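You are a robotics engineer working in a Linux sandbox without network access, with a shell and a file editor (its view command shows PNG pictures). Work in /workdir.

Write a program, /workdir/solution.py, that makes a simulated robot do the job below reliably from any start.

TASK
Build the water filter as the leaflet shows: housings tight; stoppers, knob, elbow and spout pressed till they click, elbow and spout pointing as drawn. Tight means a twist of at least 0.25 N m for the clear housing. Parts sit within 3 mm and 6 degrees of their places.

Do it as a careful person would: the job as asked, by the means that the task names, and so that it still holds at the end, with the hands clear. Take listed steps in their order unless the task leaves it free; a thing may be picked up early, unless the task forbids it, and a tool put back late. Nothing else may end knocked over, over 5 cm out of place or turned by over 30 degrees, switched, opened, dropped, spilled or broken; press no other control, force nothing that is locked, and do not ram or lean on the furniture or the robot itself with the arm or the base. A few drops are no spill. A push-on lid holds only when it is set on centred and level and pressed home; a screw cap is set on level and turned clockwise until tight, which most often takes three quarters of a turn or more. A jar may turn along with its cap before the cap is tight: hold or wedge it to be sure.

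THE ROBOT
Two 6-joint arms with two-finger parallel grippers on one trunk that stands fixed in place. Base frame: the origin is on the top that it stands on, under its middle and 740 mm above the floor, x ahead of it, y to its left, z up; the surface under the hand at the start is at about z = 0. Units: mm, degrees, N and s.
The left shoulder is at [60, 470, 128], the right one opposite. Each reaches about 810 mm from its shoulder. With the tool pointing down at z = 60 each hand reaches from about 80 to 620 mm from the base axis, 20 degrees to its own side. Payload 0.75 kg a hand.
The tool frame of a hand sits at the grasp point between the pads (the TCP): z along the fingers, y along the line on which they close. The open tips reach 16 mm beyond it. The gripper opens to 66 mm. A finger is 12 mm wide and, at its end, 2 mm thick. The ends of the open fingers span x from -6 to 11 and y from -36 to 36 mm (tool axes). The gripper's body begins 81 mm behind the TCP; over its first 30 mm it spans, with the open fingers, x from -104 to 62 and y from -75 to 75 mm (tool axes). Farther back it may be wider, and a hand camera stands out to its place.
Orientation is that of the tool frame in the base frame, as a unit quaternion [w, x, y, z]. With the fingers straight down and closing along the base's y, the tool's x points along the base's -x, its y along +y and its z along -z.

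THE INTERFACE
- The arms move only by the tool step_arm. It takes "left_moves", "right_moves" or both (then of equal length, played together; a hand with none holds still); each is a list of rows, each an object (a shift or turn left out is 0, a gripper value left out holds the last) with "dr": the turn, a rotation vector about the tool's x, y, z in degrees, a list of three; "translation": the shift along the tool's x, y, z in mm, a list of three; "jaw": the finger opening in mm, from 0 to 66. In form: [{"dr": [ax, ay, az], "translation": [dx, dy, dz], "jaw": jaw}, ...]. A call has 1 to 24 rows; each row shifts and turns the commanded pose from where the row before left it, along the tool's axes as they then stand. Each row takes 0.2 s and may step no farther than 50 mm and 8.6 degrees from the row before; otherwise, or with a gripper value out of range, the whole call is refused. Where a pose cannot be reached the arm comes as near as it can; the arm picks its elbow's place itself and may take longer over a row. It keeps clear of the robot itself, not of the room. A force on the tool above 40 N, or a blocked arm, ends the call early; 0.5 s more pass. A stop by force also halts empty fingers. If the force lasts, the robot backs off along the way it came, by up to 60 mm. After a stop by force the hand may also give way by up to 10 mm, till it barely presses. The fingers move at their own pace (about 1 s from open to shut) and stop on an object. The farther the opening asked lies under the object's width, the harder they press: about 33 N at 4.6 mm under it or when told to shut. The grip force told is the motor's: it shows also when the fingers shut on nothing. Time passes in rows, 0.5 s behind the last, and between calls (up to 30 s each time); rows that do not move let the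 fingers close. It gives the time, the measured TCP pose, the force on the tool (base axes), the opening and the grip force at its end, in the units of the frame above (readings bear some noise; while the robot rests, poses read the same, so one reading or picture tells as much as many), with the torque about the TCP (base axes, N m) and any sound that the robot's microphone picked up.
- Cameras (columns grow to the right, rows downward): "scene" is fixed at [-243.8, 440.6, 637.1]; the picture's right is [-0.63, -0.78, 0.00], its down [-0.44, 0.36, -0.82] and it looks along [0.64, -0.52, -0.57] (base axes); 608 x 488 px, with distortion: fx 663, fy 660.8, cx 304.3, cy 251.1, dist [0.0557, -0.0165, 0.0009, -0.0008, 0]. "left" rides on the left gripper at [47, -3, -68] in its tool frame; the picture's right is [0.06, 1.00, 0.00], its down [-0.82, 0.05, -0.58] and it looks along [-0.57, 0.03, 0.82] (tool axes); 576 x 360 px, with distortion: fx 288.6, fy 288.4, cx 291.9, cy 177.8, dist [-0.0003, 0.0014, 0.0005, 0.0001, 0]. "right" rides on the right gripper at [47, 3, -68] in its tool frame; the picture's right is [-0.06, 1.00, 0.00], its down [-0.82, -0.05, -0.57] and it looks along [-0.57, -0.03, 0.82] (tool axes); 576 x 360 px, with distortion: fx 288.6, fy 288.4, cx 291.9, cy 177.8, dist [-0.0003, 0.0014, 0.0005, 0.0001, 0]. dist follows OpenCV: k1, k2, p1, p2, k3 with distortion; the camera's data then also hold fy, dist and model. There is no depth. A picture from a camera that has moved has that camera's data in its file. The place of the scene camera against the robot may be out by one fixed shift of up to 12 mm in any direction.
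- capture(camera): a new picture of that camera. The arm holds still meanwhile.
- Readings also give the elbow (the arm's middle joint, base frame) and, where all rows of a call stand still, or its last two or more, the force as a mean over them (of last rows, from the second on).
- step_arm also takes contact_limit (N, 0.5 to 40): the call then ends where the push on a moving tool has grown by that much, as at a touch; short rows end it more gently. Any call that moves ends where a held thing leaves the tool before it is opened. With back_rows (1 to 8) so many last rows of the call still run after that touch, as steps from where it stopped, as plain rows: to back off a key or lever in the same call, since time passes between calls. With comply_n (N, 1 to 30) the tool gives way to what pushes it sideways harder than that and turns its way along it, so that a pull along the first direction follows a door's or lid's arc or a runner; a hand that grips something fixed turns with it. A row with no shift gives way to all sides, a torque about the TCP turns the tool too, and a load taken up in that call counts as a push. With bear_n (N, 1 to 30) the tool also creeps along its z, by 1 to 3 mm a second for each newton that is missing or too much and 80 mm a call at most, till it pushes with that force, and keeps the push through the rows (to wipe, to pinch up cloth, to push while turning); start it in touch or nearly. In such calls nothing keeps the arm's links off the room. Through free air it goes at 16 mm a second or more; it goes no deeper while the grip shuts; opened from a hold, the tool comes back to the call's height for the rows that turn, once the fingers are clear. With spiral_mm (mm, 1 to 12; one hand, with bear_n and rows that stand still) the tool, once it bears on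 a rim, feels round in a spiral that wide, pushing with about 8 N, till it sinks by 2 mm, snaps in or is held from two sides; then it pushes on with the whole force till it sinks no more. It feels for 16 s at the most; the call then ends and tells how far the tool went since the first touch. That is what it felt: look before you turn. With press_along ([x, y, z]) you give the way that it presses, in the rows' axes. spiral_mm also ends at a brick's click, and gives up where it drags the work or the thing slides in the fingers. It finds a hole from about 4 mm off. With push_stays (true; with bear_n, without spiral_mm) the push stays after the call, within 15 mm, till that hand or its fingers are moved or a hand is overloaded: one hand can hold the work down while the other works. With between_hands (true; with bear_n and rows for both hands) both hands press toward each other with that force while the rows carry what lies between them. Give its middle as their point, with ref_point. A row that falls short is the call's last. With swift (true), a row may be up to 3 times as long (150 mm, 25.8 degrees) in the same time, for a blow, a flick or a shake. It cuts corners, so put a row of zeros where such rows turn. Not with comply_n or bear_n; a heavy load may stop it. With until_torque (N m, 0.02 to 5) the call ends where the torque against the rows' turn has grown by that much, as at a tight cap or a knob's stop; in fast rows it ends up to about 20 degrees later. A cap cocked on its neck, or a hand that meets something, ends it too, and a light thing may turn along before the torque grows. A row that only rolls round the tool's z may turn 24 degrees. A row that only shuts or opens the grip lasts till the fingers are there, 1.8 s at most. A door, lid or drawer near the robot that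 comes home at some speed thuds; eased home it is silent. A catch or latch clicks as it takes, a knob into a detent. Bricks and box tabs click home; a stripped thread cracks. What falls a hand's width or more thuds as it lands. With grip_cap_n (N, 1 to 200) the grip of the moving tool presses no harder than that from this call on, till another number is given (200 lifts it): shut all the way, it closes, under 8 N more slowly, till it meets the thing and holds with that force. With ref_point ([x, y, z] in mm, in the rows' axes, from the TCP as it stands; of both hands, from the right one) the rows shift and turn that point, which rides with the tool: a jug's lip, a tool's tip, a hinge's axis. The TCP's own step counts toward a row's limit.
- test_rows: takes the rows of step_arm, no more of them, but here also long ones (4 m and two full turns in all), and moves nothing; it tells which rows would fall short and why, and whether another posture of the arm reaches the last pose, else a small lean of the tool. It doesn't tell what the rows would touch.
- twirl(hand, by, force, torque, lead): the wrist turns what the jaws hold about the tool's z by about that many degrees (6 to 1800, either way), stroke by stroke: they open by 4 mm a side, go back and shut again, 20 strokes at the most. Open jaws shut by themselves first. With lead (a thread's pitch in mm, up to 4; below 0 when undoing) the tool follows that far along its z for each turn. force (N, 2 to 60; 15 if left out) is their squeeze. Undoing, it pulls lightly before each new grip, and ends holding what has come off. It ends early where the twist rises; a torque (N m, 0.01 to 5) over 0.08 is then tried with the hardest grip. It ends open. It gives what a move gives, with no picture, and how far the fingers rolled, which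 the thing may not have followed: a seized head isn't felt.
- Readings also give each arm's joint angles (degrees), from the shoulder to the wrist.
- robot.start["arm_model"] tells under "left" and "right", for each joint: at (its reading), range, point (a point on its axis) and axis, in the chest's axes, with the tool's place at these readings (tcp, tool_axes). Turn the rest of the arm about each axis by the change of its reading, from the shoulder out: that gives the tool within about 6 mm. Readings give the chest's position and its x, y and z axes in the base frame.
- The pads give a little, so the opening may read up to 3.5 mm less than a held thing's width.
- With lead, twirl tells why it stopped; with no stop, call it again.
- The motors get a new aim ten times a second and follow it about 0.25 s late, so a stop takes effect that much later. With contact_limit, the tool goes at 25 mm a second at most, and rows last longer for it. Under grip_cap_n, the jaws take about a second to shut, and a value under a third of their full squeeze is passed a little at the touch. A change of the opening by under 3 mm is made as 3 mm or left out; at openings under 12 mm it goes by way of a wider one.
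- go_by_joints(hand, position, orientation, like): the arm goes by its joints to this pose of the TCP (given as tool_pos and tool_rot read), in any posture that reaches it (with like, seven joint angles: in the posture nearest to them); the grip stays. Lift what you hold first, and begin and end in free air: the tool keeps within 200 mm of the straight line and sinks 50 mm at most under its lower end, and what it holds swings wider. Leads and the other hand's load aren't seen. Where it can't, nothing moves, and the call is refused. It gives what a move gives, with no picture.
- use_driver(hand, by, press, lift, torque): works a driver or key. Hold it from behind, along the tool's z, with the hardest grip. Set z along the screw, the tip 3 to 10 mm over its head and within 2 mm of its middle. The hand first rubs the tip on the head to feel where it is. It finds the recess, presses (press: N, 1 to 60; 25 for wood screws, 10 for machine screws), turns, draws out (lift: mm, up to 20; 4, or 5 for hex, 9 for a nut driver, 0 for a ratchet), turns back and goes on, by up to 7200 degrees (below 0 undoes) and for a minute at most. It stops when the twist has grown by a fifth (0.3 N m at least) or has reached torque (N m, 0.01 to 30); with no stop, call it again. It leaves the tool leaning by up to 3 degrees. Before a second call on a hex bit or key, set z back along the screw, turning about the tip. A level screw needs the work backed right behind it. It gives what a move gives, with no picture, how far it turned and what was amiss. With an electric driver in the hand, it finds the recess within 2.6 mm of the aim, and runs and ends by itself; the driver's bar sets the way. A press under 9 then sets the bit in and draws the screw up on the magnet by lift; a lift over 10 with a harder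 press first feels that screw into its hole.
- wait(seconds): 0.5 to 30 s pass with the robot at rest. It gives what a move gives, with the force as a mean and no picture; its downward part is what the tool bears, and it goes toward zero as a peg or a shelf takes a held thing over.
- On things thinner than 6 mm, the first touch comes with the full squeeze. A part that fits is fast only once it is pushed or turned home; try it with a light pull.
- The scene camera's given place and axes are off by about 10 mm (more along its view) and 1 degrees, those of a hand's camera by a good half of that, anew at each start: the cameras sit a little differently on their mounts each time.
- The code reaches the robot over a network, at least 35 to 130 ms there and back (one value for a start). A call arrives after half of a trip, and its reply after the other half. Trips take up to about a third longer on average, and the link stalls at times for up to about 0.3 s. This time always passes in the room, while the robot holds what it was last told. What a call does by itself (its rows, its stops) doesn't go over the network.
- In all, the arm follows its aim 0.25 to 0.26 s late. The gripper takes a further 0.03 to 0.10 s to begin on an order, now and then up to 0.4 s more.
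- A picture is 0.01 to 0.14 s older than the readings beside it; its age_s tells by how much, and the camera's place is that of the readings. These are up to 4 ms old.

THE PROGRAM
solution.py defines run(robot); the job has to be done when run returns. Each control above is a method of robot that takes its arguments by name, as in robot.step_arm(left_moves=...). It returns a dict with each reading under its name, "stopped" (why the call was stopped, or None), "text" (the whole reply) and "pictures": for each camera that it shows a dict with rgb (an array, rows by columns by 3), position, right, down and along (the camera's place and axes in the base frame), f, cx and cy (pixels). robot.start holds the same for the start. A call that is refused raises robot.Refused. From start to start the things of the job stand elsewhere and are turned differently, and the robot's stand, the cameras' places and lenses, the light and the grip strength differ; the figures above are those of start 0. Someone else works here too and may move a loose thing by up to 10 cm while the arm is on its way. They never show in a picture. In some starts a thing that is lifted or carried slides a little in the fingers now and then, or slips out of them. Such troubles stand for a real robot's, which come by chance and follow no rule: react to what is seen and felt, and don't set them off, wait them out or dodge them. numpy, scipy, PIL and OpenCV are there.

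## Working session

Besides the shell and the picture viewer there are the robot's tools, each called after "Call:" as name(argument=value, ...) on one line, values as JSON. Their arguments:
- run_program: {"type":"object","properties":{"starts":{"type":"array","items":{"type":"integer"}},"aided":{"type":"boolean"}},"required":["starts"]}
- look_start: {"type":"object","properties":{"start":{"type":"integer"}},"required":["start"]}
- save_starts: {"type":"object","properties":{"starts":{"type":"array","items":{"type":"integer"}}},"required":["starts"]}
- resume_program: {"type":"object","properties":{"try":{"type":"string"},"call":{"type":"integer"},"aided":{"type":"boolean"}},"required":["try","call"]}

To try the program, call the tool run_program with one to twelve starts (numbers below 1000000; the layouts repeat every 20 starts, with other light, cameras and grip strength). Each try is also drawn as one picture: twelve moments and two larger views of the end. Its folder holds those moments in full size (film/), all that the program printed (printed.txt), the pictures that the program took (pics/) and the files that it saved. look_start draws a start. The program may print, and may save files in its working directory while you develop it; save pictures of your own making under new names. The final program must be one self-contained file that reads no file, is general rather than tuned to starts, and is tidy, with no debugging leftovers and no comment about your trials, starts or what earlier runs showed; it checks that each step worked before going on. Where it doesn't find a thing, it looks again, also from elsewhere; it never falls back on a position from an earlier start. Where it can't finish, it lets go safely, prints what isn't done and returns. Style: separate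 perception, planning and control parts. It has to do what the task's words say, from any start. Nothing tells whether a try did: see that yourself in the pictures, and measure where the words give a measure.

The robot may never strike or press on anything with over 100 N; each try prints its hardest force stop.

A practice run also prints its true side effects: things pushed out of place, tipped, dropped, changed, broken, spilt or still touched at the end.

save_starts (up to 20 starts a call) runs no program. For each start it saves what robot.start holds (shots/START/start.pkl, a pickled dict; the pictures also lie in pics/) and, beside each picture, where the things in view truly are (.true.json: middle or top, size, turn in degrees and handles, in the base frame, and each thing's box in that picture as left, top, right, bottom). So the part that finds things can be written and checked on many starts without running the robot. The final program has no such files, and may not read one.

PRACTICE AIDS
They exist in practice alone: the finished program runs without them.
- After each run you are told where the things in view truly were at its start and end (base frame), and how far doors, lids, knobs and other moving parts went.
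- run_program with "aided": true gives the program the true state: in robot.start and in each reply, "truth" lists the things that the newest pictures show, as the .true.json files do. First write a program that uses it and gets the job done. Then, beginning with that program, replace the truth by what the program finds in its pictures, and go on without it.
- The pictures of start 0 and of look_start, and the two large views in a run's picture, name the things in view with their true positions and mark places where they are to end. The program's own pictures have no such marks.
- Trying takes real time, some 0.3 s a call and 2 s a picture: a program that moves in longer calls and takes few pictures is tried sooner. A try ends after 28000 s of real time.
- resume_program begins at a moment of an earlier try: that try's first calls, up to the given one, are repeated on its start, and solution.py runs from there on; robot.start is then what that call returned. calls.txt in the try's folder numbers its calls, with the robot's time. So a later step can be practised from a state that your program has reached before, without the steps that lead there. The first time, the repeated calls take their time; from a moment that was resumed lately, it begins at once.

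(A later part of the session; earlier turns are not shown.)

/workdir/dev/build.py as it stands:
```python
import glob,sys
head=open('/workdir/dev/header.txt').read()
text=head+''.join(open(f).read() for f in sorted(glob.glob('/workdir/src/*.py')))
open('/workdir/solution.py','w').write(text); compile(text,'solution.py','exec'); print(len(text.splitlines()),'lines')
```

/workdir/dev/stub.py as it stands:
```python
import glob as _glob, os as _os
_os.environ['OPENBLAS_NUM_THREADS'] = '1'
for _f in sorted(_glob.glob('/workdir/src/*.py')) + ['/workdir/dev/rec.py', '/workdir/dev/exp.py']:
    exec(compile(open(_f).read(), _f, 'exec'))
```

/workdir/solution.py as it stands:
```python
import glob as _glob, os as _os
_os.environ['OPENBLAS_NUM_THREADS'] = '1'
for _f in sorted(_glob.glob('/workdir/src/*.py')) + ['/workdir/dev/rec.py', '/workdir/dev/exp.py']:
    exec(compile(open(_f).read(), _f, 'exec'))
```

```bash
cd /workdir; for r in runs/058_*; do echo "== $r $(cat $r/printed.txt | head -3)"; grep "FAILURE\|BLOCKED\|UNSURE\|POKE\|SEARCH\|ROLL\|ANEW\|END\|EXAMINE.*\(base\|spout\)" $r/log.txt | cut -c1-150; done; python3 dev/build.py; cp solution.py dev/fallback058.py; cp dev/stub.py solution.py
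```

```text
== runs/058_start154 
[189] FAILURE Lost('the black cartridge is not where it was') ['_bring', 'put', 'travel', 'follow', 'drive', 'send']
[189] SEARCH black cartridge [492.6 227.1  44.8] y75 t0 TRUE [492. 221.  49.] y-89.0 t0
[210] EXAMINE True base [ 348.  -196.3   33.5] y-89 t0 TRUE [ 344. -196.   33.] y91.0 t0
[676] EXAMINE True base [ 347.6 -197.2   33.5] y-89 t0 TRUE [ 344. -196.   33.] y91.0 t0
[743]   ROLL 0.57 TRUE [ 390. -322.   53.] y91.0 t0 TRUE [ 344. -196.   33.] y91.0 t0
[765] EXAMINE True base [ 348.1 -196.5   33.5] y-89 t0 TRUE [ 344. -196.   33.] y91.0 t0
[797]   put spout [ 404.1 -117.1  111.7] y111 t0 UNSURE 
[805] EXAMINE True spout [ 408.8 -120.5  108.3] y115 t4 
[839]   ROLL -1.53  TRUE [ 344. -196.   33.] y91.0 t0
[848]   ROLL 0.93  TRUE [ 344. -196.   33.] y91.0 t0
[854] ANEW [-0.4  0.5 -2.1  1.6 -0.9  1.7] 8.3
[864]   ROLL 3.71  TRUE [ 344. -196.   33.] y91.0 t0
[873]   ROLL 0.65  TRUE [ 344. -196.   33.] y91.0 t0
[886] EXAMINE True spout [ 389.4 -118.1  108.3] y93 t1 
[887] END 1451s cpu 200s views 124
== runs/058_start268 
[249]   lower BLOCKED [-1.  -0.8  4.6] f [1.7 2.2 9.4]
[260]   lower BLOCKED [-0.5 -0.7  5. ] f [-0.2  0.2  8.3]
[270]   lower BLOCKED [-0.4  0.7  4.4] f [ 2.3  1.5 11.6]
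[281]   lower BLOCKED [-0.1 -0.4  8.4] f [-1.9 -1.7  7.9]
[292]   lower BLOCKED [-0.  -0.6  4.7] f [ 2.   1.2 10.1]
[303]   lower BLOCKED [-0.7 -0.6  8. ] f [-1.  -2.6  8. ]
[304] FAILURE Stopped('the stopper does not go in') ['_bring', 'put']
[322]   put stopper [135.  -50.    8.9] y45 t0 UNSURE TRUE [135. -48.   9.] y-62.0 t0
[331] EXAMINE True base [321.6 -95.1  33.5] y-85 t0 TRUE [320. -92.  33.] y96.0 t0
[726]   put drip catcher [365.  -60.9  42.2] y-85 t0 UNSURE TRUE [361. -58.  42.] y-85.0 t0
[773] EXAMINE True base [321.9 -94.1  33.5] y-85 t0 TRUE [320. -91.  33.] y96.0 t0
[845]   ROLL 0.25 TRUE [ 376. -213.   53.] y96.0 t1 TRUE [320. -91.  33.] y95.0 t0
[866] EXAMINE True base [321.7 -94.5  33.5] y-85 t0 TRUE [320. -91.  33.] y95.0 t0
[904]   put spout [395.8  36.5 111.6] y-165 t0 UNSURE 
[912] EXAMINE True spout [400.1  39.3 105.9] y-166 t4 
[946]   ROLL -0.49 TRUE [356. -12. 111.] y95.0 t1 TRUE [320. -91.  33.] y95.0 t0
[952] ANEW [ 1.3 -0.  -1.3 -0.5  0.3  0.2] 8.3
[962]   ROLL -1.54 TRUE [355. -15. 109.] y95.0 t3 TRUE [320. -91.  33.] y95.0 t0
[973]   ROLL -0.42 TRUE [355. -14. 109.] y96.0 t3 TRUE [320. -91.  33.] y95.0 t0
[985] EXAMINE True spout [358.4 -14.8 107.9] y95 t1 TRUE [357. -11. 110.] y96.0 t0
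[986] END 1528s cpu 216s views 139
== runs/058_start270 
[241] FAILURE NoWay('the left arm cannot reach the pose') ['_bring', 'put', '_lower', 'bear', 'joints_for']
[265] EXAMINE True base [342.3 -44.5  33.5] y-30 t0 TRUE [345. -45.  33.] y150.0 t0
[738] EXAMINE True base [341.7 -44.1  33.5] y-30 t0 TRUE [345. -44.  33.] y150.0 t0
[834]   ROLL 0.64 TRUE [476. -69.  53.] y150.0 t1 TRUE [345. -44.  33.] y150.0 t0
[860] EXAMINE True base [341.2 -43.5  33.5] y-30 t0 TRUE [344. -43.  33.] y150.0 t0
[900]   ROLL 2.48  TRUE [344. -43.  33.] y150.0 t0
[909]   ROLL -4.0  TRUE [344. -43.  33.] y150.0 t0
[918]   ROLL -0.23  TRUE [344. -43.  33.] y150.0 t0
[932] EXAMINE True spout [299.1  34.2 108.9] y152 t0 
[933] END 1633s cpu 242s views 119
== runs/058_start280 
[294]   put stopper [ 331.8 -142.5  139.8] y-56 t0 UNSURE TRUE [ 333. -145.  140.] y19.0 t0
[520]   put housing [302.5 -56.1 114.2] y-116 t0 UNSURE TRUE [303. -55. 114.] y-12.0 t0
[599]   put drip catcher [ 120.  -125.    10.2] y-120 t0 UNSURE TRUE [ 120. -124.   10.] y60.0 t0
[677] EXAMINE True base [ 366.2 -134.3   33.5] y-71 t0 TRUE [ 366. -133.   33.] y109.0 t0
[716]   put elbow [ 210. -140.    9.] y-150 t90 UNSURE TRUE [ 210. -140.    8.] y-150.0 t90
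[786]   ROLL -0.52 TRUE [ 450. -238.   53.] y109.0 t1 TRUE [ 366. -133.   33.] y109.0 t0
[805] EXAMINE True base [ 365.6 -134.5   33.5] y-71 t0 TRUE [ 366. -133.   33.] y109.0 t0
[839] FAILURE Failure('the spout has moved') ['_bring', 'take', '_grip']
[847] EXAMINE True base [ 365.4 -134.4   33.5] y-71 t0 TRUE [ 366. -133.   33.] y109.0 t0
[855] EXAMINE True spout [406.9 -31.6 106.5] y149 t3 TRUE [409. -30. 109.] y149.0 t3
[901]   ROLL 0.19  TRUE [ 366. -133.   33.] y109.0 t0
[906] ANEW [ 1.4  0.2 -2.7  0.2  0.2  0.2] 8.4
[916]   ROLL -3.97 TRUE [380. -51. 110.] y106.0 t3 TRUE [ 367. -133.   33.] y109.0 t0
[927]   ROLL -0.86 TRUE [382. -50. 109.] y110.0 t3 TRUE [ 367. -133.   33.] y109.0 t0
[939] EXAMINE True spout [381.5 -48.8 108.3] y109 t0 
[940] END 1575s cpu 261s views 131
== runs/058_start281 
[100]   lower BLOCKED [-0.7 -0.6 40. ] f [-1.4  7.1 -3.5]
[301] POKE True
[650] FAILURE Lost('the knob is not where it was') ['_bring', 'take', '_grip']
[650] SEARCH knob [ 301.3 -376.8   12.8] y180 t0 TRUE [ 250. -409.   13.] y-105.0 t0
[675] EXAMINE True base [ 273.9 -110.4   33.5] y-27 t0 TRUE [ 269. -110.   33.] y153.0 t0
[717] EXAMINE True base [ 273.6 -109.7   33.5] y-27 t0 TRUE [ 269. -110.   33.] y153.0 t0
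[816]   ROLL 0.08 TRUE [ 401. -129.   53.] y153.0 t2 TRUE [ 269. -110.   33.] y153.0 t0
[837] EXAMINE True base [ 274.  -109.9   33.5] y-27 t0 TRUE [ 269. -110.   33.] y153.0 t0
[876]   ROLL -2.12  TRUE [ 269. -110.   33.] y153.0 t0
[885]   ROLL -0.22  TRUE [ 269. -110.   33.] y153.0 t0
[900] EXAMINE True spout [225.7 -35.8 109.2] y154 t1 
[902] END 1516s cpu 194s views 117
== runs/058_start288 
[273] POKE True
[631] EXAMINE True base [321.4 -94.1  33.5] y-85 t0 TRUE [320. -91.  33.] y95.0 t0
[697]   ROLL 0.35 TRUE [ 376. -213.   53.] y97.0 t0 TRUE [320. -91.  33.] y95.0 t0
[719] EXAMINE True base [321.8 -94.4  33.5] y-85 t0 TRUE [320. -91.  33.] y95.0 t0
[756]   put spout [396.   36.9 111.7] y-165 t0 UNSURE TRUE [397.  42. 109.] y-165.0 t3
[764] EXAMINE True spout [399.7  39.2 105.9] y-165 t4 
[796]   ROLL -5.12 TRUE [353. -12. 111.] y91.0 t0 TRUE [320. -91.  33.] y95.0 t0
[806]   ROLL -0.54 TRUE [357. -12. 111.] y96.0 t0 TRUE [320. -91.  33.] y95.0 t0
[812] ANEW [ 2.1  0.1 -2.5 -0.  -0.3 -0.5] 8.2
[821]   ROLL -0.21 TRUE [357. -15. 110.] y97.0 t3 TRUE [320. -91.  33.] y95.0 t0
[834] EXAMINE True spout [359.3 -14.4 107.9] y96 t0 TRUE [358. -12. 110.] y97.0 t0
[835] END 1382s cpu 194s views 110
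== runs/058_start290 
[287]   put stopper [326.8 -74.9 140.4] y-90 t0 UNSURE TRUE [328. -74. 140.] y98.0 t0
[711]   put knob [410.2 -34.4  46.3] y-75 t0 UNSURE TRUE [411. -33.  46.] y-29.0 t0
[719] EXAMINE True base [342.6 -45.8  33.5] y-30 t0 TRUE [344. -45.  33.] y150.0 t0
[812]   ROLL -1.29 TRUE [475. -70.  53.] y149.0 t3 TRUE [344. -45.  33.] y150.0 t0
[814]   ROLL -0.43 TRUE [475. -69.  53.] y150.0 t4 TRUE [344. -45.  33.] y150.0 t0
[848] POKE True
[868] EXAMINE True base [341.8 -44.9  33.5] y-30 t0 TRUE [343. -44.  33.] y150.0 t0
[897]   lower BLOCKED [ 0.3 -3.5 18.8] f [-2.  -0.9 21.6]
[923]   ROLL -3.82  TRUE [343. -44.  33.] y150.0 t0
[932]   ROLL 0.7  TRUE [343. -44.  33.] y150.0 t0
[946] EXAMINE True spout [296.1  31.  108.7] y150 t2 
[947] END 1572s cpu 238s views 113
== runs/058_start294 
[653] EXAMINE True base [ 346.8 -196.6   33.5] y-89 t0 TRUE [ 344. -196.   33.] y90.0 t0
[683]   lower BLOCKED [ 1.6  1.1 14.4] f [ 2.8  1.2 11. ]
[697]   put elbow [ 388.8 -430.2   21.2] y-20 t0 UNSURE TRUE [ 386. -428.   24.] y-20.0 t0
[732]   ROLL -0.65 TRUE [ 389. -322.   53.] y90.0 t1 TRUE [ 344. -196.   33.] y90.0 t0
[738]   put elbow [ 392.4 -323.5   50. ] y91 t0 UNSURE TRUE [ 389. -322.   52.] y91.0 t0
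[752] EXAMINE True base [ 347.5 -196.2   33.5] y-89 t0 TRUE [ 344. -196.   33.] y90.0 t0
[825]   ROLL 7.32  TRUE [ 344. -196.   33.] y90.0 t0
[836]   ROLL 0.47  TRUE [ 344. -196.   33.] y90.0 t0
[841] ANEW [ 0.4  0.1 -2.8 -0.   0.4  0.5] 8.5
[852]   ROLL 1.9  TRUE [ 344. -196.   33.] y90.0 t0
[864]   ROLL 1.27  TRUE [ 344. -196.   33.] y90.0 t0
[877] EXAMINE True spout [ 390.  -118.5  108.7] y93 t1 
[878] END 1399s cpu 199s views 116
2681 lines
```

```bash
cd /workdir && awk -F'[][]' '$2>=205 && $2<=385' runs/058_start268/log.txt | cut -c1-170; awk -F'[][]' '$2>=215 && $2<=300' runs/058_start270/log.txt | cut -c1-170
```

```text
[207]   inhand v36 q0.97 n568 [-0.4  0.   0.4] [-0.1  0.2  0. ]
[207]   socket 0.74 n221 [-0.8  0.1 -0.3] [-0.   0.   0.1]
[218]   bear 7.0 [278.9  -2.4  49.6] f [ 3.3 -8.  14.8]
[218]   lower ok [ 0.6 -0.2  1.2] f [ 3.3 -8.  14.8]
[222]   track v37 q1.03 n399 [ 0.6 -0.4  0.6] [ 0.  -0.3  0. ]
[222]   put orange cartridge [278.6  -2.6  93.7] y110 t0 sure TRUE [276.  -1.  94.] y-115.0 t0
[222] MOVE stopper [417.7 115.8  13. ] y-180 t0 right w23.5 lean30 cost10.7 -> [ 294.6 -191.5  131.3] d8.0,8.0 354s
[226]   track v38 q0.96 n90 [-0.7 -1.4 -1. ] [-0.  0. -0.]
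[236]   grip jaw 22.4 32.7 off [2.6 0.1 4.2] TRUE [416. 119.  13.] y118.0 t2
[239]   inhand v39 q0.67 n86 [1.3 1.3 1. ] [-0.5  0.3 -0. ]
[239]   socket 0.75 n204 [ 1.4 -0.3  0.3] [-0.  -0.1  0. ]
[239]   socket 0.68 n177 [-2.2 -1.2  0.3] [-0. -0.  0.]
[248]   bear 7.0 [ 292.8 -193.9  136.5] f [1.7 2.2 9.4]
[249]   inhand v40 q0.71 n86 [-0.   0.1 -0.1] [0.1 0.  0. ]
[249]   lower BLOCKED [-1.  -0.8  4.6] f [1.7 2.2 9.4]
[251]   inhand v41 q0.73 n86 [ 0.1  0.3 -0.1] [0. 0. 0.]
[251]   socket 0.76 n244 [ 0.1 -0.1  0.1] [-0.   0.   0.1]
[251]   socket 0.72 n181 [-2.6 -1.2  0.2] [-0.  0.  0.]
[259]   bear 7.0 [ 293.2 -193.9  136.6] f [-0.2  0.2  8.3]
[260]   inhand v42 q0.74 n86 [-0.1 -0.  -0. ] [ 0.2 -0.1  0. ]
[260]   lower BLOCKED [-0.5 -0.7  5. ] f [-0.2  0.2  8.3]
[262]   inhand v43 q0.74 n86 [ 0.1  0.2 -0.1] [0.2 0.1 0. ]
[262]   socket 0.74 n247 [0.1 0.1 0. ] [ 0.  0. -0.]
[262]   socket 0.72 n180 [-2.7 -1.2  0.3] [-0. -0.  0.]
[269]   bear 7.0 [ 295.8 -192.4  136. ] f [ 2.3  1.5 11.6]
[270]   inhand v44 q0.70 n86 [-0.1 -0.1 -0. ] [ 0.  0. -0.]
[270]   lower BLOCKED [-0.4  0.7  4.4] f [ 2.3  1.5 11.6]
[272]   inhand v45 q0.75 n86 [ 0.1  0.1 -0.1] [ 0.1 -0.  -0. ]
[272]   socket 0.80 n232 [-0.2 -0.4 -0.1] [-0.   0.1  0. ]
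[272]   socket 0.71 n184 [-2.1 -1.6  0.3] [-0. -0.  0.]
[280]   bear 7.0 [ 291.3 -194.4  139.9] f [-1.9 -1.7  7.9]
[281]   inhand v46 q0.80 n86 [ 0.   0.1 -0.1] [ 0.1 -0.1  0. ]
[281]   lower BLOCKED [-0.1 -0.4  8.4] f [-1.9 -1.7  7.9]
[283]   inhand v47 q0.74 n86 [ 0.1  0.1 -0. ] [ 0.1 -0.1  0. ]
[283]   socket 0.75 n244 [ 0.2  0.2 -0.1] [-0.1  0.   0. ]
[283]   socket 0.81 n176 [-2.  -1.6  0.2] [-0.  0.  0.]
[291]   bear 7.0 [ 294.3 -191.9  136.1] f [ 2.   1.2 10.1]
[292]   inhand v48 q0.72 n86 [-0.1 -0.  -0. ] [ 0. -0.  0.]
[292]   lower BLOCKED [-0.  -0.6  4.7] f [ 2.   1.2 10.1]
[294]   inhand v49 q0.75 n86 [ 0.1  0.  -0. ] [ 0.1 -0.1 -0. ]
[294]   socket 0.76 n240 [0.2 0.  0. ] [-0.  0. -0.]
[294]   socket 0.72 n183 [-2.6 -0.9  0.3] [-0. -0.  0.]
[302]   bear 7.0 [ 292.9 -196.4  139.7] f [-1.  -2.6  8. ]
[303]   inhand v50 q0.72 n86 [ 0.   0.1 -0.1] [ 0.  -0.1  0. ]
[303]   lower BLOCKED [-0.7 -0.6  8. ] f [-1.  -2.6  8. ]
[304] FAILURE Stopped('the stopper does not go in') ['_bring', 'put']
[307]   inhand v51 q0.78 n86 [-0.1 -0.1 -0.3] [ 0.2 -0.   0. ]
[317]   bear 7.0 [135.7 -51.2  -3.9] f [ -3.2 -10.1   8. ]
[318]   inhand v52 q0.84 n86 [-0.  0. -0.] [ 0.   0.1 -0. ]
[318]   lower ok [ 0.7 -1.2 -3.9] f [ -3.2 -10.1   8. ]
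[322]   track v53 q0.89 n99 [ 1.4 -0.5 -3.5] [ 0.6 -0.  -0. ]
[322]   put stopper [135.  -50.    8.9] y45 t0 UNSURE TRUE [135. -48.   9.] y-62.0 t0
[331]   find v56 r30 base ['0.86  [321.6 -95.1  33.5] y-85 t0']
[331] EXAMINE True base [321.6 -95.1  33.5] y-85 t0 TRUE [320. -92.  33.] y96.0 t0
[338]   find v59 r30 stopper ['0.94  [136.4 -50.1   8.2] y45 t0']
[338] EXAMINE True stopper [136.4 -50.1   8.2] y45 t0 TRUE [135. -48.   9.] y-62.0 t0
[338] MOVE stopper [136.4 -50.1   8.2] y45 t0 right w23.5 lean10 cost8.5 -> [ 295.2 -192.9  131.3] d0.0,8.0 485s
[343]   track v60 q1.01 n87 [ 0.2 -0.2 -0.4] [-0.  -0.1  0. ]
[350]   grip jaw 22.4 32.7 off [-1.1  0.1 -0.2] TRUE [134. -48.   9.] y-62.0 t0
[354]   inhand v61 q0.95 n67 [ 0.3  0.3 -1.2] [-0.1  0.1  0. ]
[354]   socket 0.71 n308 [ 0.8  0.2 -0.4] [-0.   0.   0.1]
[354]   socket 0.75 n220 [-2.2 -0.8  0.3] [-0.  0.  0.]
[364]   bear 7.0 [ 293.9 -192.9  132.1] f [ 2.5  3.7 11.3]
[364]   lower ok [0.1 0.5 0.9] f [ 2.5  3.7 11.3]
[365] << heard: snap
[365]   bear 12.0 [ 293.8 -192.9  131.2] f [ 1.5  0.1 13. ]
[369]   track v62 q1.02 n83 [0.7 0.9 0.3] [-0. -0.  0.]
[369]   put stopper [ 294.5 -192.5  140.5] y-130 t0 sure TRUE [ 294. -190.  140.] y-117.0 t0
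[369] MOVE stopper [434.1 269.9  13. ] y-180 t0 left w23.5 lean-30 cost8.9 -> [287.3 -98.1 131.3] d0.0,8.0 519s
[373]   track v63 q0.93 n82 [-1.   1.7  0.5] [ 0. -0. -0.]
[381]   grip jaw 22.4 32.9 off [-0.7 -0.   0.6] TRUE [429. 274.  13.] y-175.0 t0
[385]   inhand v64 q0.84 n55 [-0.1  0.6 -0.4] [0.1 0.  0. ]
[385]   socket 0.84 n268 [-0.4  0.5 -0.5] [ 0.   0.  -0.2]
[385]   socket 0.00 n0 [0. 0. 0.] [-0. -0.  0.]
[217]   track v37 q1.01 n403 [-0.5  1.2  0.4] [-0.1  0.1 -0. ]
[217]   put orange cartridge [243.7 -26.5  94.6] y105 t0 sure TRUE [246. -27.  94.] y-132.0 t0
[217] MOVE stopper [394.7 399.1  13. ] y-180 t0 left w23.5 lean-40 cost12.4 -> [ 408.9 -122.7  131.3] d0.0,12.0 362s
[221]   track v38 q0.85 n89 [0.  0.1 0.4] [-0.  0.  0.]
[228]   grip jaw 22.3 33.4 off [0.1 0.1 0.6] TRUE [399. 399.  13.] y-88.0 t0
[234]   inhand v39 q1.04 n110 [ 0.5 -1.7 -0.1] [-4.5 -1.2 -0. ]
[234]   socket 0.82 n115 [-0.7  0.7 -0.1] [0.  0.  0.1]
[234]   socket 0.94 n204 [-0.   0.6  0. ] [ 0.  0. -0.]
[241] FAILURE NoWay('the left arm cannot reach the pose') ['_bring', 'put', '_lower', 'bear', 'joints_for']
[246]   inhand v40 q0.96 n112 [ 0.1 -0.3  0.6] [-0.2 -0.2 -0. ]
[253]   bear 7.0 [135.1 143.9   1. ] f [ 1.3 -3.8 12.2]
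[253]   lower ok [ 0.1 -1.1  1. ] f [ 1.3 -3.8 12.2]
[257]   track v41 q0.95 n92 [ 0.  -1.9  0.8] [-0. -0. -0.]
[257]   put stopper [135.  143.1   9.7] y90 t0 sure TRUE [138. 143.   9.] y-118.0 t0
[265]   find v44 r30 base ['0.83  [342.3 -44.5  33.4] y-30 t0']
[265] EXAMINE True base [342.3 -44.5  33.5] y-30 t0 TRUE [345. -45.  33.] y150.0 t0
[265] MOVE stopper [135.  143.1   9.7] y90 t0 right w23.5 lean-20 cost10.1 -> [ 406.9 -122.5  131.3] d0.0,12.0 435s
[271]   track v45 q0.90 n76 [ 0.6 -1.2 -0. ] [ 0.2 -0.   0. ]
[277]   grip jaw 22.3 33.1 off [ 1.3 -0.1  0.8] TRUE [138. 144.   9.] y-118.0 t0
[282]   inhand v46 q1.02 n88 [ 0.1  0.1 -0.8] [-0.2  0.1  0. ]
[282]   socket 0.78 n303 [ 0.4 -0.2 -0.4] [-0.  -0.  -0.1]
[282]   socket 0.96 n31 [ 0.5 -0.7 -0. ] [ 0. -0.  0.]
[292]   bear 7.0 [ 407.8 -123.6  133.6] f [0.3 0.5 7.7]
[292]   lower ok [-0.1 -0.2  2.7] f [0.3 0.5 7.7]
[293] << heard: snap
[293]   bear 12.0 [ 407.  -124.4  132.3] f [-1.2 -1.1 12.2]
[297]   track v47 q0.99 n61 [-0.2  0.   0.7] [-0.  0. -0.]
[297]   put stopper [ 407.7 -123.4  140.6] y75 t0 sure TRUE [ 410. -123.  140.] y-148.0 t0
[297] MOVE stopper [370.3 269.1  13. ] y122 t0 left w23.5 lean-20 cost9.9 -> [325.3 -74.9 131.3] d0.0,8.0 477s
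[300]   track v48 q0.90 n65 [-0.3  0.9  0.5] [-0. -0. -0.]
```

Call:
run_program(starts=[302,303,304,305,306,307,309,311], aided=true)

```text
start 302: the program ran to its end; ended at 1469 s after 853 calls; force stops 0; side effects: none; picture: runs/059_start302/film.png
truly, at the start (base frame, mm): filter base middle [378.0, -106.0, 33.0], turned 3.0 degrees; seal ring middle [303.0, 331.0, 14.0], turned -87.0 degrees; sediment cartridge middle [488.0, 172.0, 49.0], turned -87.0 degrees; seal ring middle [307.0, 247.0, 14.0], turned -87.0 degrees; carbon cartridge middle [480.0, 340.0, 49.0], turned -87.0 degrees; seal ring middle [311.0, 163.0, 14.0], turned -87.0 degrees; ceramic cartridge middle [484.0, 256.0, 49.0], turned -87.0 degrees; drip catcher middle [309.0, -410.0, 14.0], turned -17.0 degrees; green stopper middle [400.0, 336.0, 13.0], turned -87.0 degrees; clear housing middle [496.0, -316.0, 72.0], turned -90.0 degrees; green stopper middle [320.0, 98.0, 12.0], turned -175.0 degrees; clear housing middle [496.0, -400.0, 72.0], turned -90.0 degrees; green stopper middle [428.0, 227.0, 13.0], turned -122.0 degrees; clear housing middle [496.0, -484.0, 72.0], turned -90.0 degrees; inlet elbow middle [423.0, -283.0, 14.0], turned -17.0 degrees; valve knob middle [313.0, -325.0, 13.0], turned -90.0 degrees
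truly, at the end (base frame, mm): filter base middle [375.0, -109.0, 33.0], turned 1.0 degrees; seal ring middle [469.0, -73.0, 35.0], turned 18.0 degrees; sediment cartridge middle [279.0, -77.0, 94.0], turned -155.0 degrees; seal ring middle [280.0, -78.0, 35.0], turned 49.0 degrees; carbon cartridge middle [375.0, -75.0, 94.0], turned -147.0 degrees; seal ring middle [374.0, -74.0, 35.0], turned 35.0 degrees; ceramic cartridge middle [469.0, -73.0, 94.0], turned 122.0 degrees; drip catcher middle [407.0, -153.0, 42.0], turned -179.0 degrees; clear housing middle [469.0, -73.0, 105.0], turned -98.0 degrees; green stopper middle [469.0, -73.0, 140.0], turned -160.0 degrees; clear housing middle [374.0, -75.0, 105.0], turned 166.0 degrees; clear housing middle [279.0, -77.0, 105.0], turned 178.0 degrees; inlet elbow middle [250.0, -156.0, 52.0], turned 1.0 degrees; valve knob middle [324.0, -154.0, 46.0], turned -101.0 degrees; spout middle [452.0, -152.0, 110.0], turned 2.0 degrees; parts tray middle [397.0, -399.0, 12.0], turned -90.0 degrees

start 303: the program ran to its end; ended at 1584 s after 957 calls; force stops 0; side effects: none; picture: runs/059_start303/film.png
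truly, at the start (base frame, mm): filter base middle [353.0, -4.0, 33.0], turned 169.0 degrees; seal ring middle [309.0, 391.0, 14.0], turned -90.0 degrees; sediment cartridge middle [485.0, 222.0, 49.0], turned -90.0 degrees; seal ring middle [309.0, 307.0, 14.0], turned -90.0 degrees; carbon cartridge middle [486.0, 390.0, 49.0], turned -90.0 degrees; seal ring middle [308.0, 223.0, 14.0], turned -90.0 degrees; ceramic cartridge middle [486.0, 306.0, 49.0], turned -90.0 degrees; drip catcher middle [323.0, -356.0, 14.0], turned 152.0 degrees; green stopper middle [406.0, 390.0, 13.0], turned -90.0 degrees; clear housing middle [493.0, -261.0, 72.0], turned -90.0 degrees; green stopper middle [415.0, 151.0, 9.0], turned -179.0 degrees; clear housing middle [494.0, -345.0, 72.0], turned -90.0 degrees; green stopper middle [384.0, 335.0, 13.0], turned 139.0 degrees; clear housing middle [494.0, -429.0, 72.0], turned -90.0 degrees; inlet elbow middle [415.0, -293.0, 12.0], turned -52.0 degrees; valve knob middle [352.0, -278.0, 13.0], turned 77.0 degrees
truly, at the end (base frame, mm): filter base middle [351.0, -8.0, 33.0], turned 168.0 degrees; seal ring middle [252.0, -21.0, 35.0], turned 17.0 degrees; sediment cartridge middle [437.0, -61.0, 94.0], turned -132.0 degrees; seal ring middle [343.0, -40.0, 35.0], turned 48.0 degrees; carbon cartridge middle [344.0, -41.0, 94.0], turned -132.0 degrees; seal ring middle [437.0, -61.0, 35.0], turned 78.0 degrees; ceramic cartridge middle [252.0, -21.0, 94.0], turned -133.0 degrees; drip catcher middle [332.0, 42.0, 42.0], turned 168.0 degrees; clear housing middle [344.0, -41.0, 105.0], turned -59.0 degrees; clear housing middle [437.0, -61.0, 105.0], turned 57.0 degrees; clear housing middle [251.0, -21.0, 105.0], turned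 -45.0 degrees; valve knob middle [411.0, 24.0, 46.0], turned -10.0 degrees; spout middle [286.0, 51.0, 110.0], turned 168.0 degrees; parts tray middle [395.0, -345.0, 12.0], turned -90.0 degrees; parts tray middle [391.0, 306.0, 6.0], turned -90.0 degrees; red towel middle [498.0, 641.0, 23.0], its own corners [[538.0, 670.0, 6.0], [544.0, 758.0, 15.0], [511.0, 627.0, 56.0], [420.0, 523.0, 1.0]], 20% lying open

start 304: the program ran to its end; ended at 1322 s after 819 calls; force stops 0; side effects: none; picture: runs/059_start304/film.png
truly, at the start (base frame, mm): filter base middle [280.0, -127.0, 33.0], turned -116.0 degrees; seal ring middle [266.0, 274.0, 14.0], turned -90.0 degrees; sediment cartridge middle [443.0, 106.0, 49.0], turned -90.0 degrees; seal ring middle [266.0, 190.0, 14.0], turned -90.0 degrees; carbon cartridge middle [443.0, 274.0, 49.0], turned -90.0 degrees; seal ring middle [266.0, 106.0, 14.0], turned -90.0 degrees; ceramic cartridge middle [443.0, 190.0, 49.0], turned -90.0 degrees; drip catcher middle [287.0, -487.0, 14.0], turned -26.0 degrees; green stopper middle [363.0, 274.0, 13.0], turned -90.0 degrees; clear housing middle [446.0, -366.0, 72.0], turned -90.0 degrees; green stopper middle [322.0, 82.0, 13.0], turned 47.0 degrees; clear housing middle [446.0, -450.0, 72.0], turned -90.0 degrees; green stopper middle [387.0, 205.0, 13.0], turned 63.0 degrees; clear housing middle [446.0, -534.0, 72.0], turned -90.0 degrees; inlet elbow middle [369.0, -401.0, 12.0], turned -49.0 degrees; valve knob middle [294.0, -397.0, 13.0], turned 153.0 degrees
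truly, at the end (base frame, mm): filter base middle [279.0, -128.0, 33.0], turned -116.0 degrees; seal ring middle [268.0, -229.0, 35.0], turned 153.0 degrees; sediment cartridge middle [352.0, -58.0, 94.0], turned -146.0 degrees; seal ring middle [352.0, -58.0, 35.0], turned 63.0 degrees; carbon cartridge middle [309.0, -143.0, 94.0], turned -131.0 degrees; seal ring middle [310.0, -143.0, 35.0], turned 108.0 degrees; ceramic cartridge middle [268.0, -228.0, 94.0], turned 154.0 degrees; drip catcher middle [227.0, -137.0, 42.0], turned 64.0 degrees; clear housing middle [310.0, -143.0, 105.0], turned 120.0 degrees; clear housing middle [268.0, -228.0, 105.0], turned -151.0 degrees; clear housing middle [351.0, -58.0, 105.0], turned -139.0 degrees; inlet elbow middle [295.0, 5.0, 52.0], turned -117.0 degrees; valve knob middle [262.0, -62.0, 46.0], turned -159.0 degrees; spout middle [207.0, -177.0, 110.0], turned -117.0 degrees; parts tray middle [348.0, -451.0, 12.0], turned -90.0 degrees; red towel middle [448.0, 541.0, 23.0], its own corners [[488.0, 570.0, 6.0], [494.0, 658.0, 15.0], [461.0, 527.0, 56.0], [370.0, 423.0, 1.0]], 20% lying open

start 305: the program ran to its end; ended at 1500 s after 933 calls; force stops 0; side effects: none; picture: runs/059_start305/film.png
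truly, at the start (base frame, mm): filter base middle [309.0, -66.0, 33.0], turned 5.0 degrees; seal ring middle [316.0, 324.0, 14.0], turned -90.0 degrees; sediment cartridge middle [493.0, 156.0, 49.0], turned -90.0 degrees; seal ring middle [316.0, 240.0, 14.0], turned -90.0 degrees; carbon cartridge middle [493.0, 324.0, 49.0], turned -90.0 degrees; seal ring middle [316.0, 156.0, 14.0], turned -90.0 degrees; ceramic cartridge middle [493.0, 240.0, 49.0], turned -90.0 degrees; drip catcher middle [313.0, -455.0, 14.0], turned 139.0 degrees; green stopper middle [413.0, 324.0, 13.0], turned -90.0 degrees; clear housing middle [496.0, -316.0, 72.0], turned -90.0 degrees; green stopper middle [393.0, 91.0, 12.0], turned 176.0 degrees; clear housing middle [496.0, -400.0, 72.0], turned -90.0 degrees; green stopper middle [390.0, 198.0, 13.0], turned 164.0 degrees; clear housing middle [496.0, -484.0, 72.0], turned -90.0 degrees; inlet elbow middle [393.0, -321.0, 24.0], turned -90.0 degrees; valve knob middle [347.0, -333.0, 13.0], turned 7.0 degrees
truly, at the end (base frame, mm): filter base middle [304.0, -78.0, 33.0], turned 2.0 degrees; seal ring middle [302.0, -44.0, 35.0], turned 78.0 degrees; sediment cartridge middle [208.0, -47.0, 94.0], turned -96.0 degrees; seal ring middle [207.0, -47.0, 35.0], turned 47.0 degrees; carbon cartridge middle [303.0, -43.0, 94.0], turned -117.0 degrees; seal ring middle [398.0, -40.0, 35.0], turned -86.0 degrees; ceramic cartridge middle [397.0, -40.0, 94.0], turned -132.0 degrees; drip catcher middle [336.0, -121.0, 42.0], turned 2.0 degrees; green stopper middle [303.0, -43.0, 140.0], turned 124.0 degrees; clear housing middle [302.0, -44.0, 105.0], turned -94.0 degrees; green stopper middle [397.0, -40.0, 140.0], turned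 35.0 degrees; clear housing middle [397.0, -40.0, 105.0], turned -151.0 degrees; green stopper middle [208.0, -47.0, 140.0], turned 107.0 degrees; clear housing middle [207.0, -47.0, 105.0], turned -122.0 degrees; inlet elbow middle [179.0, -126.0, 52.0], turned 2.0 degrees; valve knob middle [253.0, -124.0, 46.0], turned 100.0 degrees

start 306: the program ran to its end; ended at 1313 s after 833 calls; force stops 0; side effects: none; picture: runs/059_start306/film.png
truly, at the start (base frame, mm): filter base middle [282.0, -28.0, 33.0], turned 7.0 degrees; seal ring middle [266.0, 374.0, 14.0], turned -90.0 degrees; sediment cartridge middle [443.0, 206.0, 49.0], turned -90.0 degrees; seal ring middle [266.0, 290.0, 14.0], turned -90.0 degrees; carbon cartridge middle [443.0, 374.0, 49.0], turned -90.0 degrees; seal ring middle [266.0, 206.0, 14.0], turned -90.0 degrees; ceramic cartridge middle [443.0, 290.0, 49.0], turned -90.0 degrees; drip catcher middle [285.0, -413.0, 14.0], turned 144.0 degrees; green stopper middle [363.0, 374.0, 13.0], turned -90.0 degrees; clear housing middle [446.0, -266.0, 72.0], turned -90.0 degrees; green stopper middle [363.0, 290.0, 13.0], turned -90.0 degrees; clear housing middle [446.0, -350.0, 72.0], turned -90.0 degrees; green stopper middle [384.0, 225.0, 13.0], turned -143.0 degrees; clear housing middle [446.0, -434.0, 72.0], turned -90.0 degrees; inlet elbow middle [327.0, -292.0, 12.0], turned -113.0 degrees; valve knob middle [298.0, -249.0, 13.0], turned -155.0 degrees
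truly, at the end (base frame, mm): filter base middle [281.0, -28.0, 33.0], turned 6.0 degrees; seal ring middle [371.0, 16.0, 35.0], turned 96.0 degrees; sediment cartridge middle [183.0, -3.0, 94.0], turned -115.0 degrees; seal ring middle [184.0, -3.0, 35.0], turned 50.0 degrees; carbon cartridge middle [277.0, 7.0, 94.0], turned 51.0 degrees; seal ring middle [277.0, 7.0, 34.0], turned -83.0 degrees; ceramic cartridge middle [372.0, 16.0, 94.0], turned -114.0 degrees; drip catcher middle [316.0, -68.0, 42.0], turned 6.0 degrees; clear housing middle [372.0, 16.0, 105.0], turned -73.0 degrees; clear housing middle [278.0, 6.0, 105.0], turned -165.0 degrees; clear housing middle [183.0, -3.0, 105.0], turned -137.0 degrees; inlet elbow middle [159.0, -84.0, 52.0], turned 5.0 degrees; valve knob middle [234.0, -77.0, 46.0], turned 31.0 degrees; spout middle [361.0, -64.0, 110.0], turned 6.0 degrees; parts tray middle [346.0, -352.0, 12.0], turned -90.0 degrees; red towel middle [448.0, 641.0, 23.0], its own corners [[488.0, 670.0, 6.0], [494.0, 758.0, 15.0], [461.0, 627.0, 56.0], [370.0, 523.0, 1.0]], 20% lying open

start 307: the program ran to its end; ended at 1318 s after 808 calls; force stops 0; side effects: none; picture: runs/059_start307/film.png
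truly, at the start (base frame, mm): filter base middle [285.0, -87.0, 33.0], turned -148.0 degrees; seal ring middle [263.0, 328.0, 14.0], turned -91.0 degrees; sediment cartridge middle [436.0, 156.0, 49.0], turned -91.0 degrees; seal ring middle [261.0, 244.0, 14.0], turned -91.0 degrees; carbon cartridge middle [440.0, 323.0, 49.0], turned -91.0 degrees; seal ring middle [259.0, 160.0, 14.0], turned -91.0 degrees; ceramic cartridge middle [438.0, 240.0, 49.0], turned -91.0 degrees; drip catcher middle [273.0, -395.0, 14.0], turned 72.0 degrees; green stopper middle [360.0, 325.0, 13.0], turned -91.0 degrees; clear housing middle [446.0, -316.0, 72.0], turned -90.0 degrees; green stopper middle [341.0, 259.0, 13.0], turned 47.0 degrees; clear housing middle [446.0, -400.0, 72.0], turned -90.0 degrees; green stopper middle [327.0, 122.0, 13.0], turned 83.0 degrees; clear housing middle [446.0, -484.0, 72.0], turned -90.0 degrees; inlet elbow middle [349.0, -310.0, 12.0], turned 99.0 degrees; valve knob middle [263.0, -325.0, 13.0], turned -90.0 degrees
truly, at the end (base frame, mm): filter base middle [284.0, -90.0, 33.0], turned -148.0 degrees; seal ring middle [302.0, -119.0, 35.0], turned 31.0 degrees; sediment cartridge middle [383.0, -67.0, 94.0], turned -149.0 degrees; seal ring middle [383.0, -68.0, 35.0], turned 61.0 degrees; carbon cartridge middle [302.0, -118.0, 94.0], turned -133.0 degrees; seal ring middle [222.0, -169.0, 35.0], turned 61.0 degrees; ceramic cartridge middle [222.0, -169.0, 94.0], turned -134.0 degrees; drip catcher middle [236.0, -68.0, 42.0], turned 32.0 degrees; green stopper middle [222.0, -169.0, 140.0], turned 91.0 degrees; clear housing middle [302.0, -118.0, 105.0], turned -16.0 degrees; clear housing middle [222.0, -169.0, 105.0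], turned -150.0 degrees; clear housing middle [383.0, -68.0, 105.0], turned -166.0 degrees; inlet elbow middle [368.0, 15.0, 52.0], turned -148.0 degrees; valve knob middle [305.0, -25.0, 46.0], turned 17.0 degrees; spout middle [197.0, -93.0, 110.0], turned -148.0 degrees; parts tray middle [346.0, -397.0, 12.0], turned -90.0 degrees

start 309: the program ran to its end; ended at 1392 s after 842 calls; force stops 0; side effects: none; picture: runs/059_start309/film.png
truly, at the start (base frame, mm): filter base middle [326.0, -167.0, 33.0], turned -157.0 degrees; seal ring middle [316.0, 274.0, 14.0], turned -90.0 degrees; sediment cartridge middle [493.0, 106.0, 49.0], turned -90.0 degrees; seal ring middle [316.0, 190.0, 14.0], turned -90.0 degrees; carbon cartridge middle [493.0, 274.0, 49.0], turned -90.0 degrees; seal ring middle [316.0, 106.0, 14.0], turned -90.0 degrees; ceramic cartridge middle [493.0, 190.0, 49.0], turned -90.0 degrees; drip catcher middle [306.0, -509.0, 14.0], turned -130.0 degrees; green stopper middle [413.0, 274.0, 13.0], turned -90.0 degrees; clear housing middle [483.0, -360.0, 72.0], turned -88.0 degrees; green stopper middle [388.0, 72.0, 13.0], turned 80.0 degrees; clear housing middle [485.0, -444.0, 72.0], turned -88.0 degrees; green stopper middle [353.0, 42.0, 9.0], turned -103.0 degrees; clear housing middle [488.0, -528.0, 72.0], turned -88.0 degrees; inlet elbow middle [317.0, -423.0, 12.0], turned 150.0 degrees; valve knob middle [412.0, -365.0, 13.0], turned -83.0 degrees
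truly, at the end (base frame, mm): filter base middle [326.0, -167.0, 33.0], turned -157.0 degrees; seal ring middle [252.0, -236.0, 34.0], turned 172.0 degrees; sediment cartridge middle [426.0, -162.0, 94.0], turned -82.0 degrees; carbon cartridge middle [338.0, -198.0, 94.0], turned -66.0 degrees; seal ring middle [427.0, -162.0, 35.0], turned -53.0 degrees; ceramic cartridge middle [251.0, -236.0, 94.0], turned 146.0 degrees; drip catcher middle [281.0, -138.0, 42.0], turned -157.0 degrees; clear housing middle [339.0, -199.0, 105.0], turned -85.0 degrees; clear housing middle [251.0, -236.0, 105.0], turned -20.0 degrees; clear housing middle [426.0, -162.0, 105.0], turned -160.0 degrees; inlet elbow middle [425.0, -78.0, 52.0], turned -158.0 degrees; valve knob middle [356.0, -106.0, 46.0], turned -30.0 degrees; spout middle [239.0, -157.0, 110.0], turned -158.0 degrees; parts tray middle [383.0, -446.0, 12.0], turned -88.0 degrees; red towel middle [499.0, 540.0, 23.0], its own corners [[538.0, 570.0, 6.0], [544.0, 657.0, 15.0], [511.0, 527.0, 56.0], [421.0, 423.0, 1.0]], 20% lying open

start 311: the program ran to its end; ended at 1351 s after 864 calls; force stops 0; side effects: none; picture: runs/059_start311/film.png
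truly, at the start (base frame, mm): filter base middle [293.0, 7.0, 33.0], turned 26.0 degrees; seal ring middle [266.0, 374.0, 14.0], turned -90.0 degrees; sediment cartridge middle [443.0, 206.0, 49.0], turned -90.0 degrees; seal ring middle [266.0, 290.0, 14.0], turned -90.0 degrees; carbon cartridge middle [443.0, 374.0, 49.0], turned -90.0 degrees; seal ring middle [266.0, 206.0, 14.0], turned -90.0 degrees; ceramic cartridge middle [443.0, 290.0, 49.0], turned -90.0 degrees; drip catcher middle [263.0, -390.0, 14.0], turned -90.0 degrees; green stopper middle [363.0, 374.0, 13.0], turned -90.0 degrees; clear housing middle [446.0, -266.0, 72.0], turned -90.0 degrees; green stopper middle [334.0, 327.0, 13.0], turned 64.0 degrees; clear housing middle [446.0, -350.0, 72.0], turned -90.0 degrees; green stopper middle [331.0, 231.0, 13.0], turned -13.0 degrees; clear housing middle [446.0, -434.0, 72.0], turned -90.0 degrees; inlet elbow middle [353.0, -245.0, 12.0], turned 6.0 degrees; valve knob middle [298.0, -312.0, 13.0], turned 121.0 degrees
truly, at the end (base frame, mm): filter base middle [290.0, 8.0, 33.0], turned 25.0 degrees; seal ring middle [362.0, 79.0, 34.0], turned 26.0 degrees; sediment cartridge middle [189.0, -1.0, 94.0], turned -124.0 degrees; carbon cartridge middle [275.0, 39.0, 94.0], turned 130.0 degrees; ceramic cartridge middle [361.0, 78.0, 94.0], turned 116.0 degrees; drip catcher middle [336.0, -19.0, 42.0], turned -155.0 degrees; green stopper middle [275.0, 39.0, 140.0], turned -170.0 degrees; clear housing middle [275.0, 38.0, 105.0], turned -37.0 degrees; clear housing middle [189.0, -2.0, 105.0], turned 51.0 degrees; clear housing middle [361.0, 78.0, 105.0], turned 50.0 degrees; inlet elbow middle [193.0, -86.0, 52.0], turned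 25.0 degrees; valve knob middle [261.0, -54.0, 46.0], turned -63.0 degrees; spout middle [377.0, 0.0, 110.0], turned 25.0 degrees; parts tray middle [345.0, -351.0, 12.0], turned -91.0 degrees; parts tray middle [348.0, 290.0, 6.0], turned -90.0 degrees; red towel middle [448.0, 641.0, 23.0], its own corners [[488.0, 670.0, 6.0], [494.0, 758.0, 15.0], [461.0, 627.0, 56.0], [370.0, 523.0, 1.0]], 20% lying open
```

```bash
cd /workdir; for r in runs/059_*; do echo "== $r $(cat $r/printed.txt | head -3) snaps $(grep -c 'heard.*snap' $r/log.txt)"; grep "FAILURE\|BLOCKED\|POKE\|SEARCH\|ANEW\|thud\|EXAMINE.*\(spout\)" $r/log.txt | cut -c1-150; done; grep "elbow" runs/059_start303/log.txt | tail -3 | cut -c1-150; grep -h windup runs/059_*/log.txt | cut -c1-120
```

```text
== runs/059_start302  snaps 6
[418] FAILURE Lost('the housing is not where it was') ['_bring', 'put', 'travel', 'follow', 'drive', 'send']
[418] SEARCH housing [ 493.  -231.8   72.6] y171 t18 TRUE [ 383. -232.   26.] y-99.0 t90
[852] EXAMINE True spout [ 453.9 -150.7  108.9] y2 t1 
== runs/059_start303  snaps 6
[956] EXAMINE True spout [286.7  49.6 108.3] y167 t0 TRUE [286.  51. 110.] y168.0 t0
== runs/059_start304  snaps 6
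[818] EXAMINE True spout [ 202.5 -178.1  109.2] y-117 t1 TRUE [ 207. -177.  110.] y-117.0 t0
== runs/059_start305  snaps 6
[355] POKE True
[474]   lower BLOCKED [0.3 0.9 3. ] f [ 4.3  6.2 10.3]
[851] FAILURE Failure('the fingers have missed the spout or caught something with it') ['_bring', 'put', '_grip_anew', '_close']
[868] EXAMINE True spout [ 379.6 -116.2  107.6] y1 t3 
[881] EXAMINE True spout [ 378.9 -116.5  107.5] y1 t4 
[902] EXAMINE True spout [ 379.6 -117.3  107.3] y2 t4 
[924] POKE True
[932] EXAMINE True spout [ 382.6 -117.6  108.4] y2 t0 
== runs/059_start306  snaps 6
[832] EXAMINE True spout [355.6 -64.3 108.9] y7 t0 
== runs/059_start307  snaps 6
[807] EXAMINE True spout [192.5 -94.4 109.1] y-148 t0 
== runs/059_start309  snaps 6
[137]   lower BLOCKED [-0.1 -1.5 40. ] f [ 1.  -4.2  3.2]
[638]   lower BLOCKED [1.  1.  5.3] f [-0.4  1.4 11.6]
[841] EXAMINE True spout [ 239.4 -156.4  108. ] y-157 t0 TRUE [ 239. -157.  110.] y-158.0 t0
== runs/059_start311  snaps 6
[285] FAILURE Lost('the stopper is not where it was') ['_bring', 'take', '_grip']
[285] SEARCH stopper [329.5 324.3  12.8] y180 t0 TRUE [389. 270.  13.] y63.0 t0
[735]   lower BLOCKED [-0.3  0.8 13.3] f [ 7.7  4.5 14.7]
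[863] EXAMINE True spout [375.3  -3.5 107.2] y25 t0 TRUE [377.   0. 110.] y25.0 t0
[882]   put elbow [484.4   5.5  50.8] y167 t0 sure TRUE [484.   8.  52.] y168.0 t0
[891]   find v97 r30 elbow ['1.12  [484.1   5.9  51.8] y168 t1']
[891] EXAMINE True elbow [484.5   6.4  51.8] y168 t1 TRUE [484.   8.  52.] y168.0 t0
[403]   windup 1098 True [-4, 11, 9, 15, 27, 44]
[510]   windup 1107 True [-19, 21, 57]
[610]   windup 1101 True [33, 58]
[444]   windup 1102 False [28, 45]
[451]   windup 1121 True [-27, 14, 58]
[540]   windup 1107 True [-19, 44, 58]
[631]   windup 1104 True [-23, 43, 53]
[412]   windup 1099 True [-25, 24, 42, 58]
[497]   windup 1091 True [-17, 53]
[576]   windup 1100 True [-20, 37, 55]
[436]   windup 1104 True [-1, 8, 14, 25, 35, 29, 39, 46]
[541]   windup 1096 True [-26, 27, 42, 53]
[641]   windup 783 False [27, 22]
[660]   windup 1129 True [32, 51]
[388]   windup 1111 True [-20, 20, 54]
[477]   windup 1092 True [-16, 47]
[589]   windup 1113 True [-9, 19, 36, 38, 27, 29, 27, 57]
[410]   windup 1097 True [-37, 7, 52]
[494]   windup 1103 True [-3, 13, 19, 28, 35, 40, 53]
[576]   windup 1105 True [-28, 33, 42, 55]
[452]   windup 1092 True [-19, 19, 46]
[532]   windup 1100 True [-22, 47]
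[608]   windup 1097 True [-19, 44]
[413]   windup 1106 True [-17, 27, 36, 54]
[504]   windup 1102 True [-26, 5, 51]
[595]   windup 1094 True [-32, 40, 64]
```

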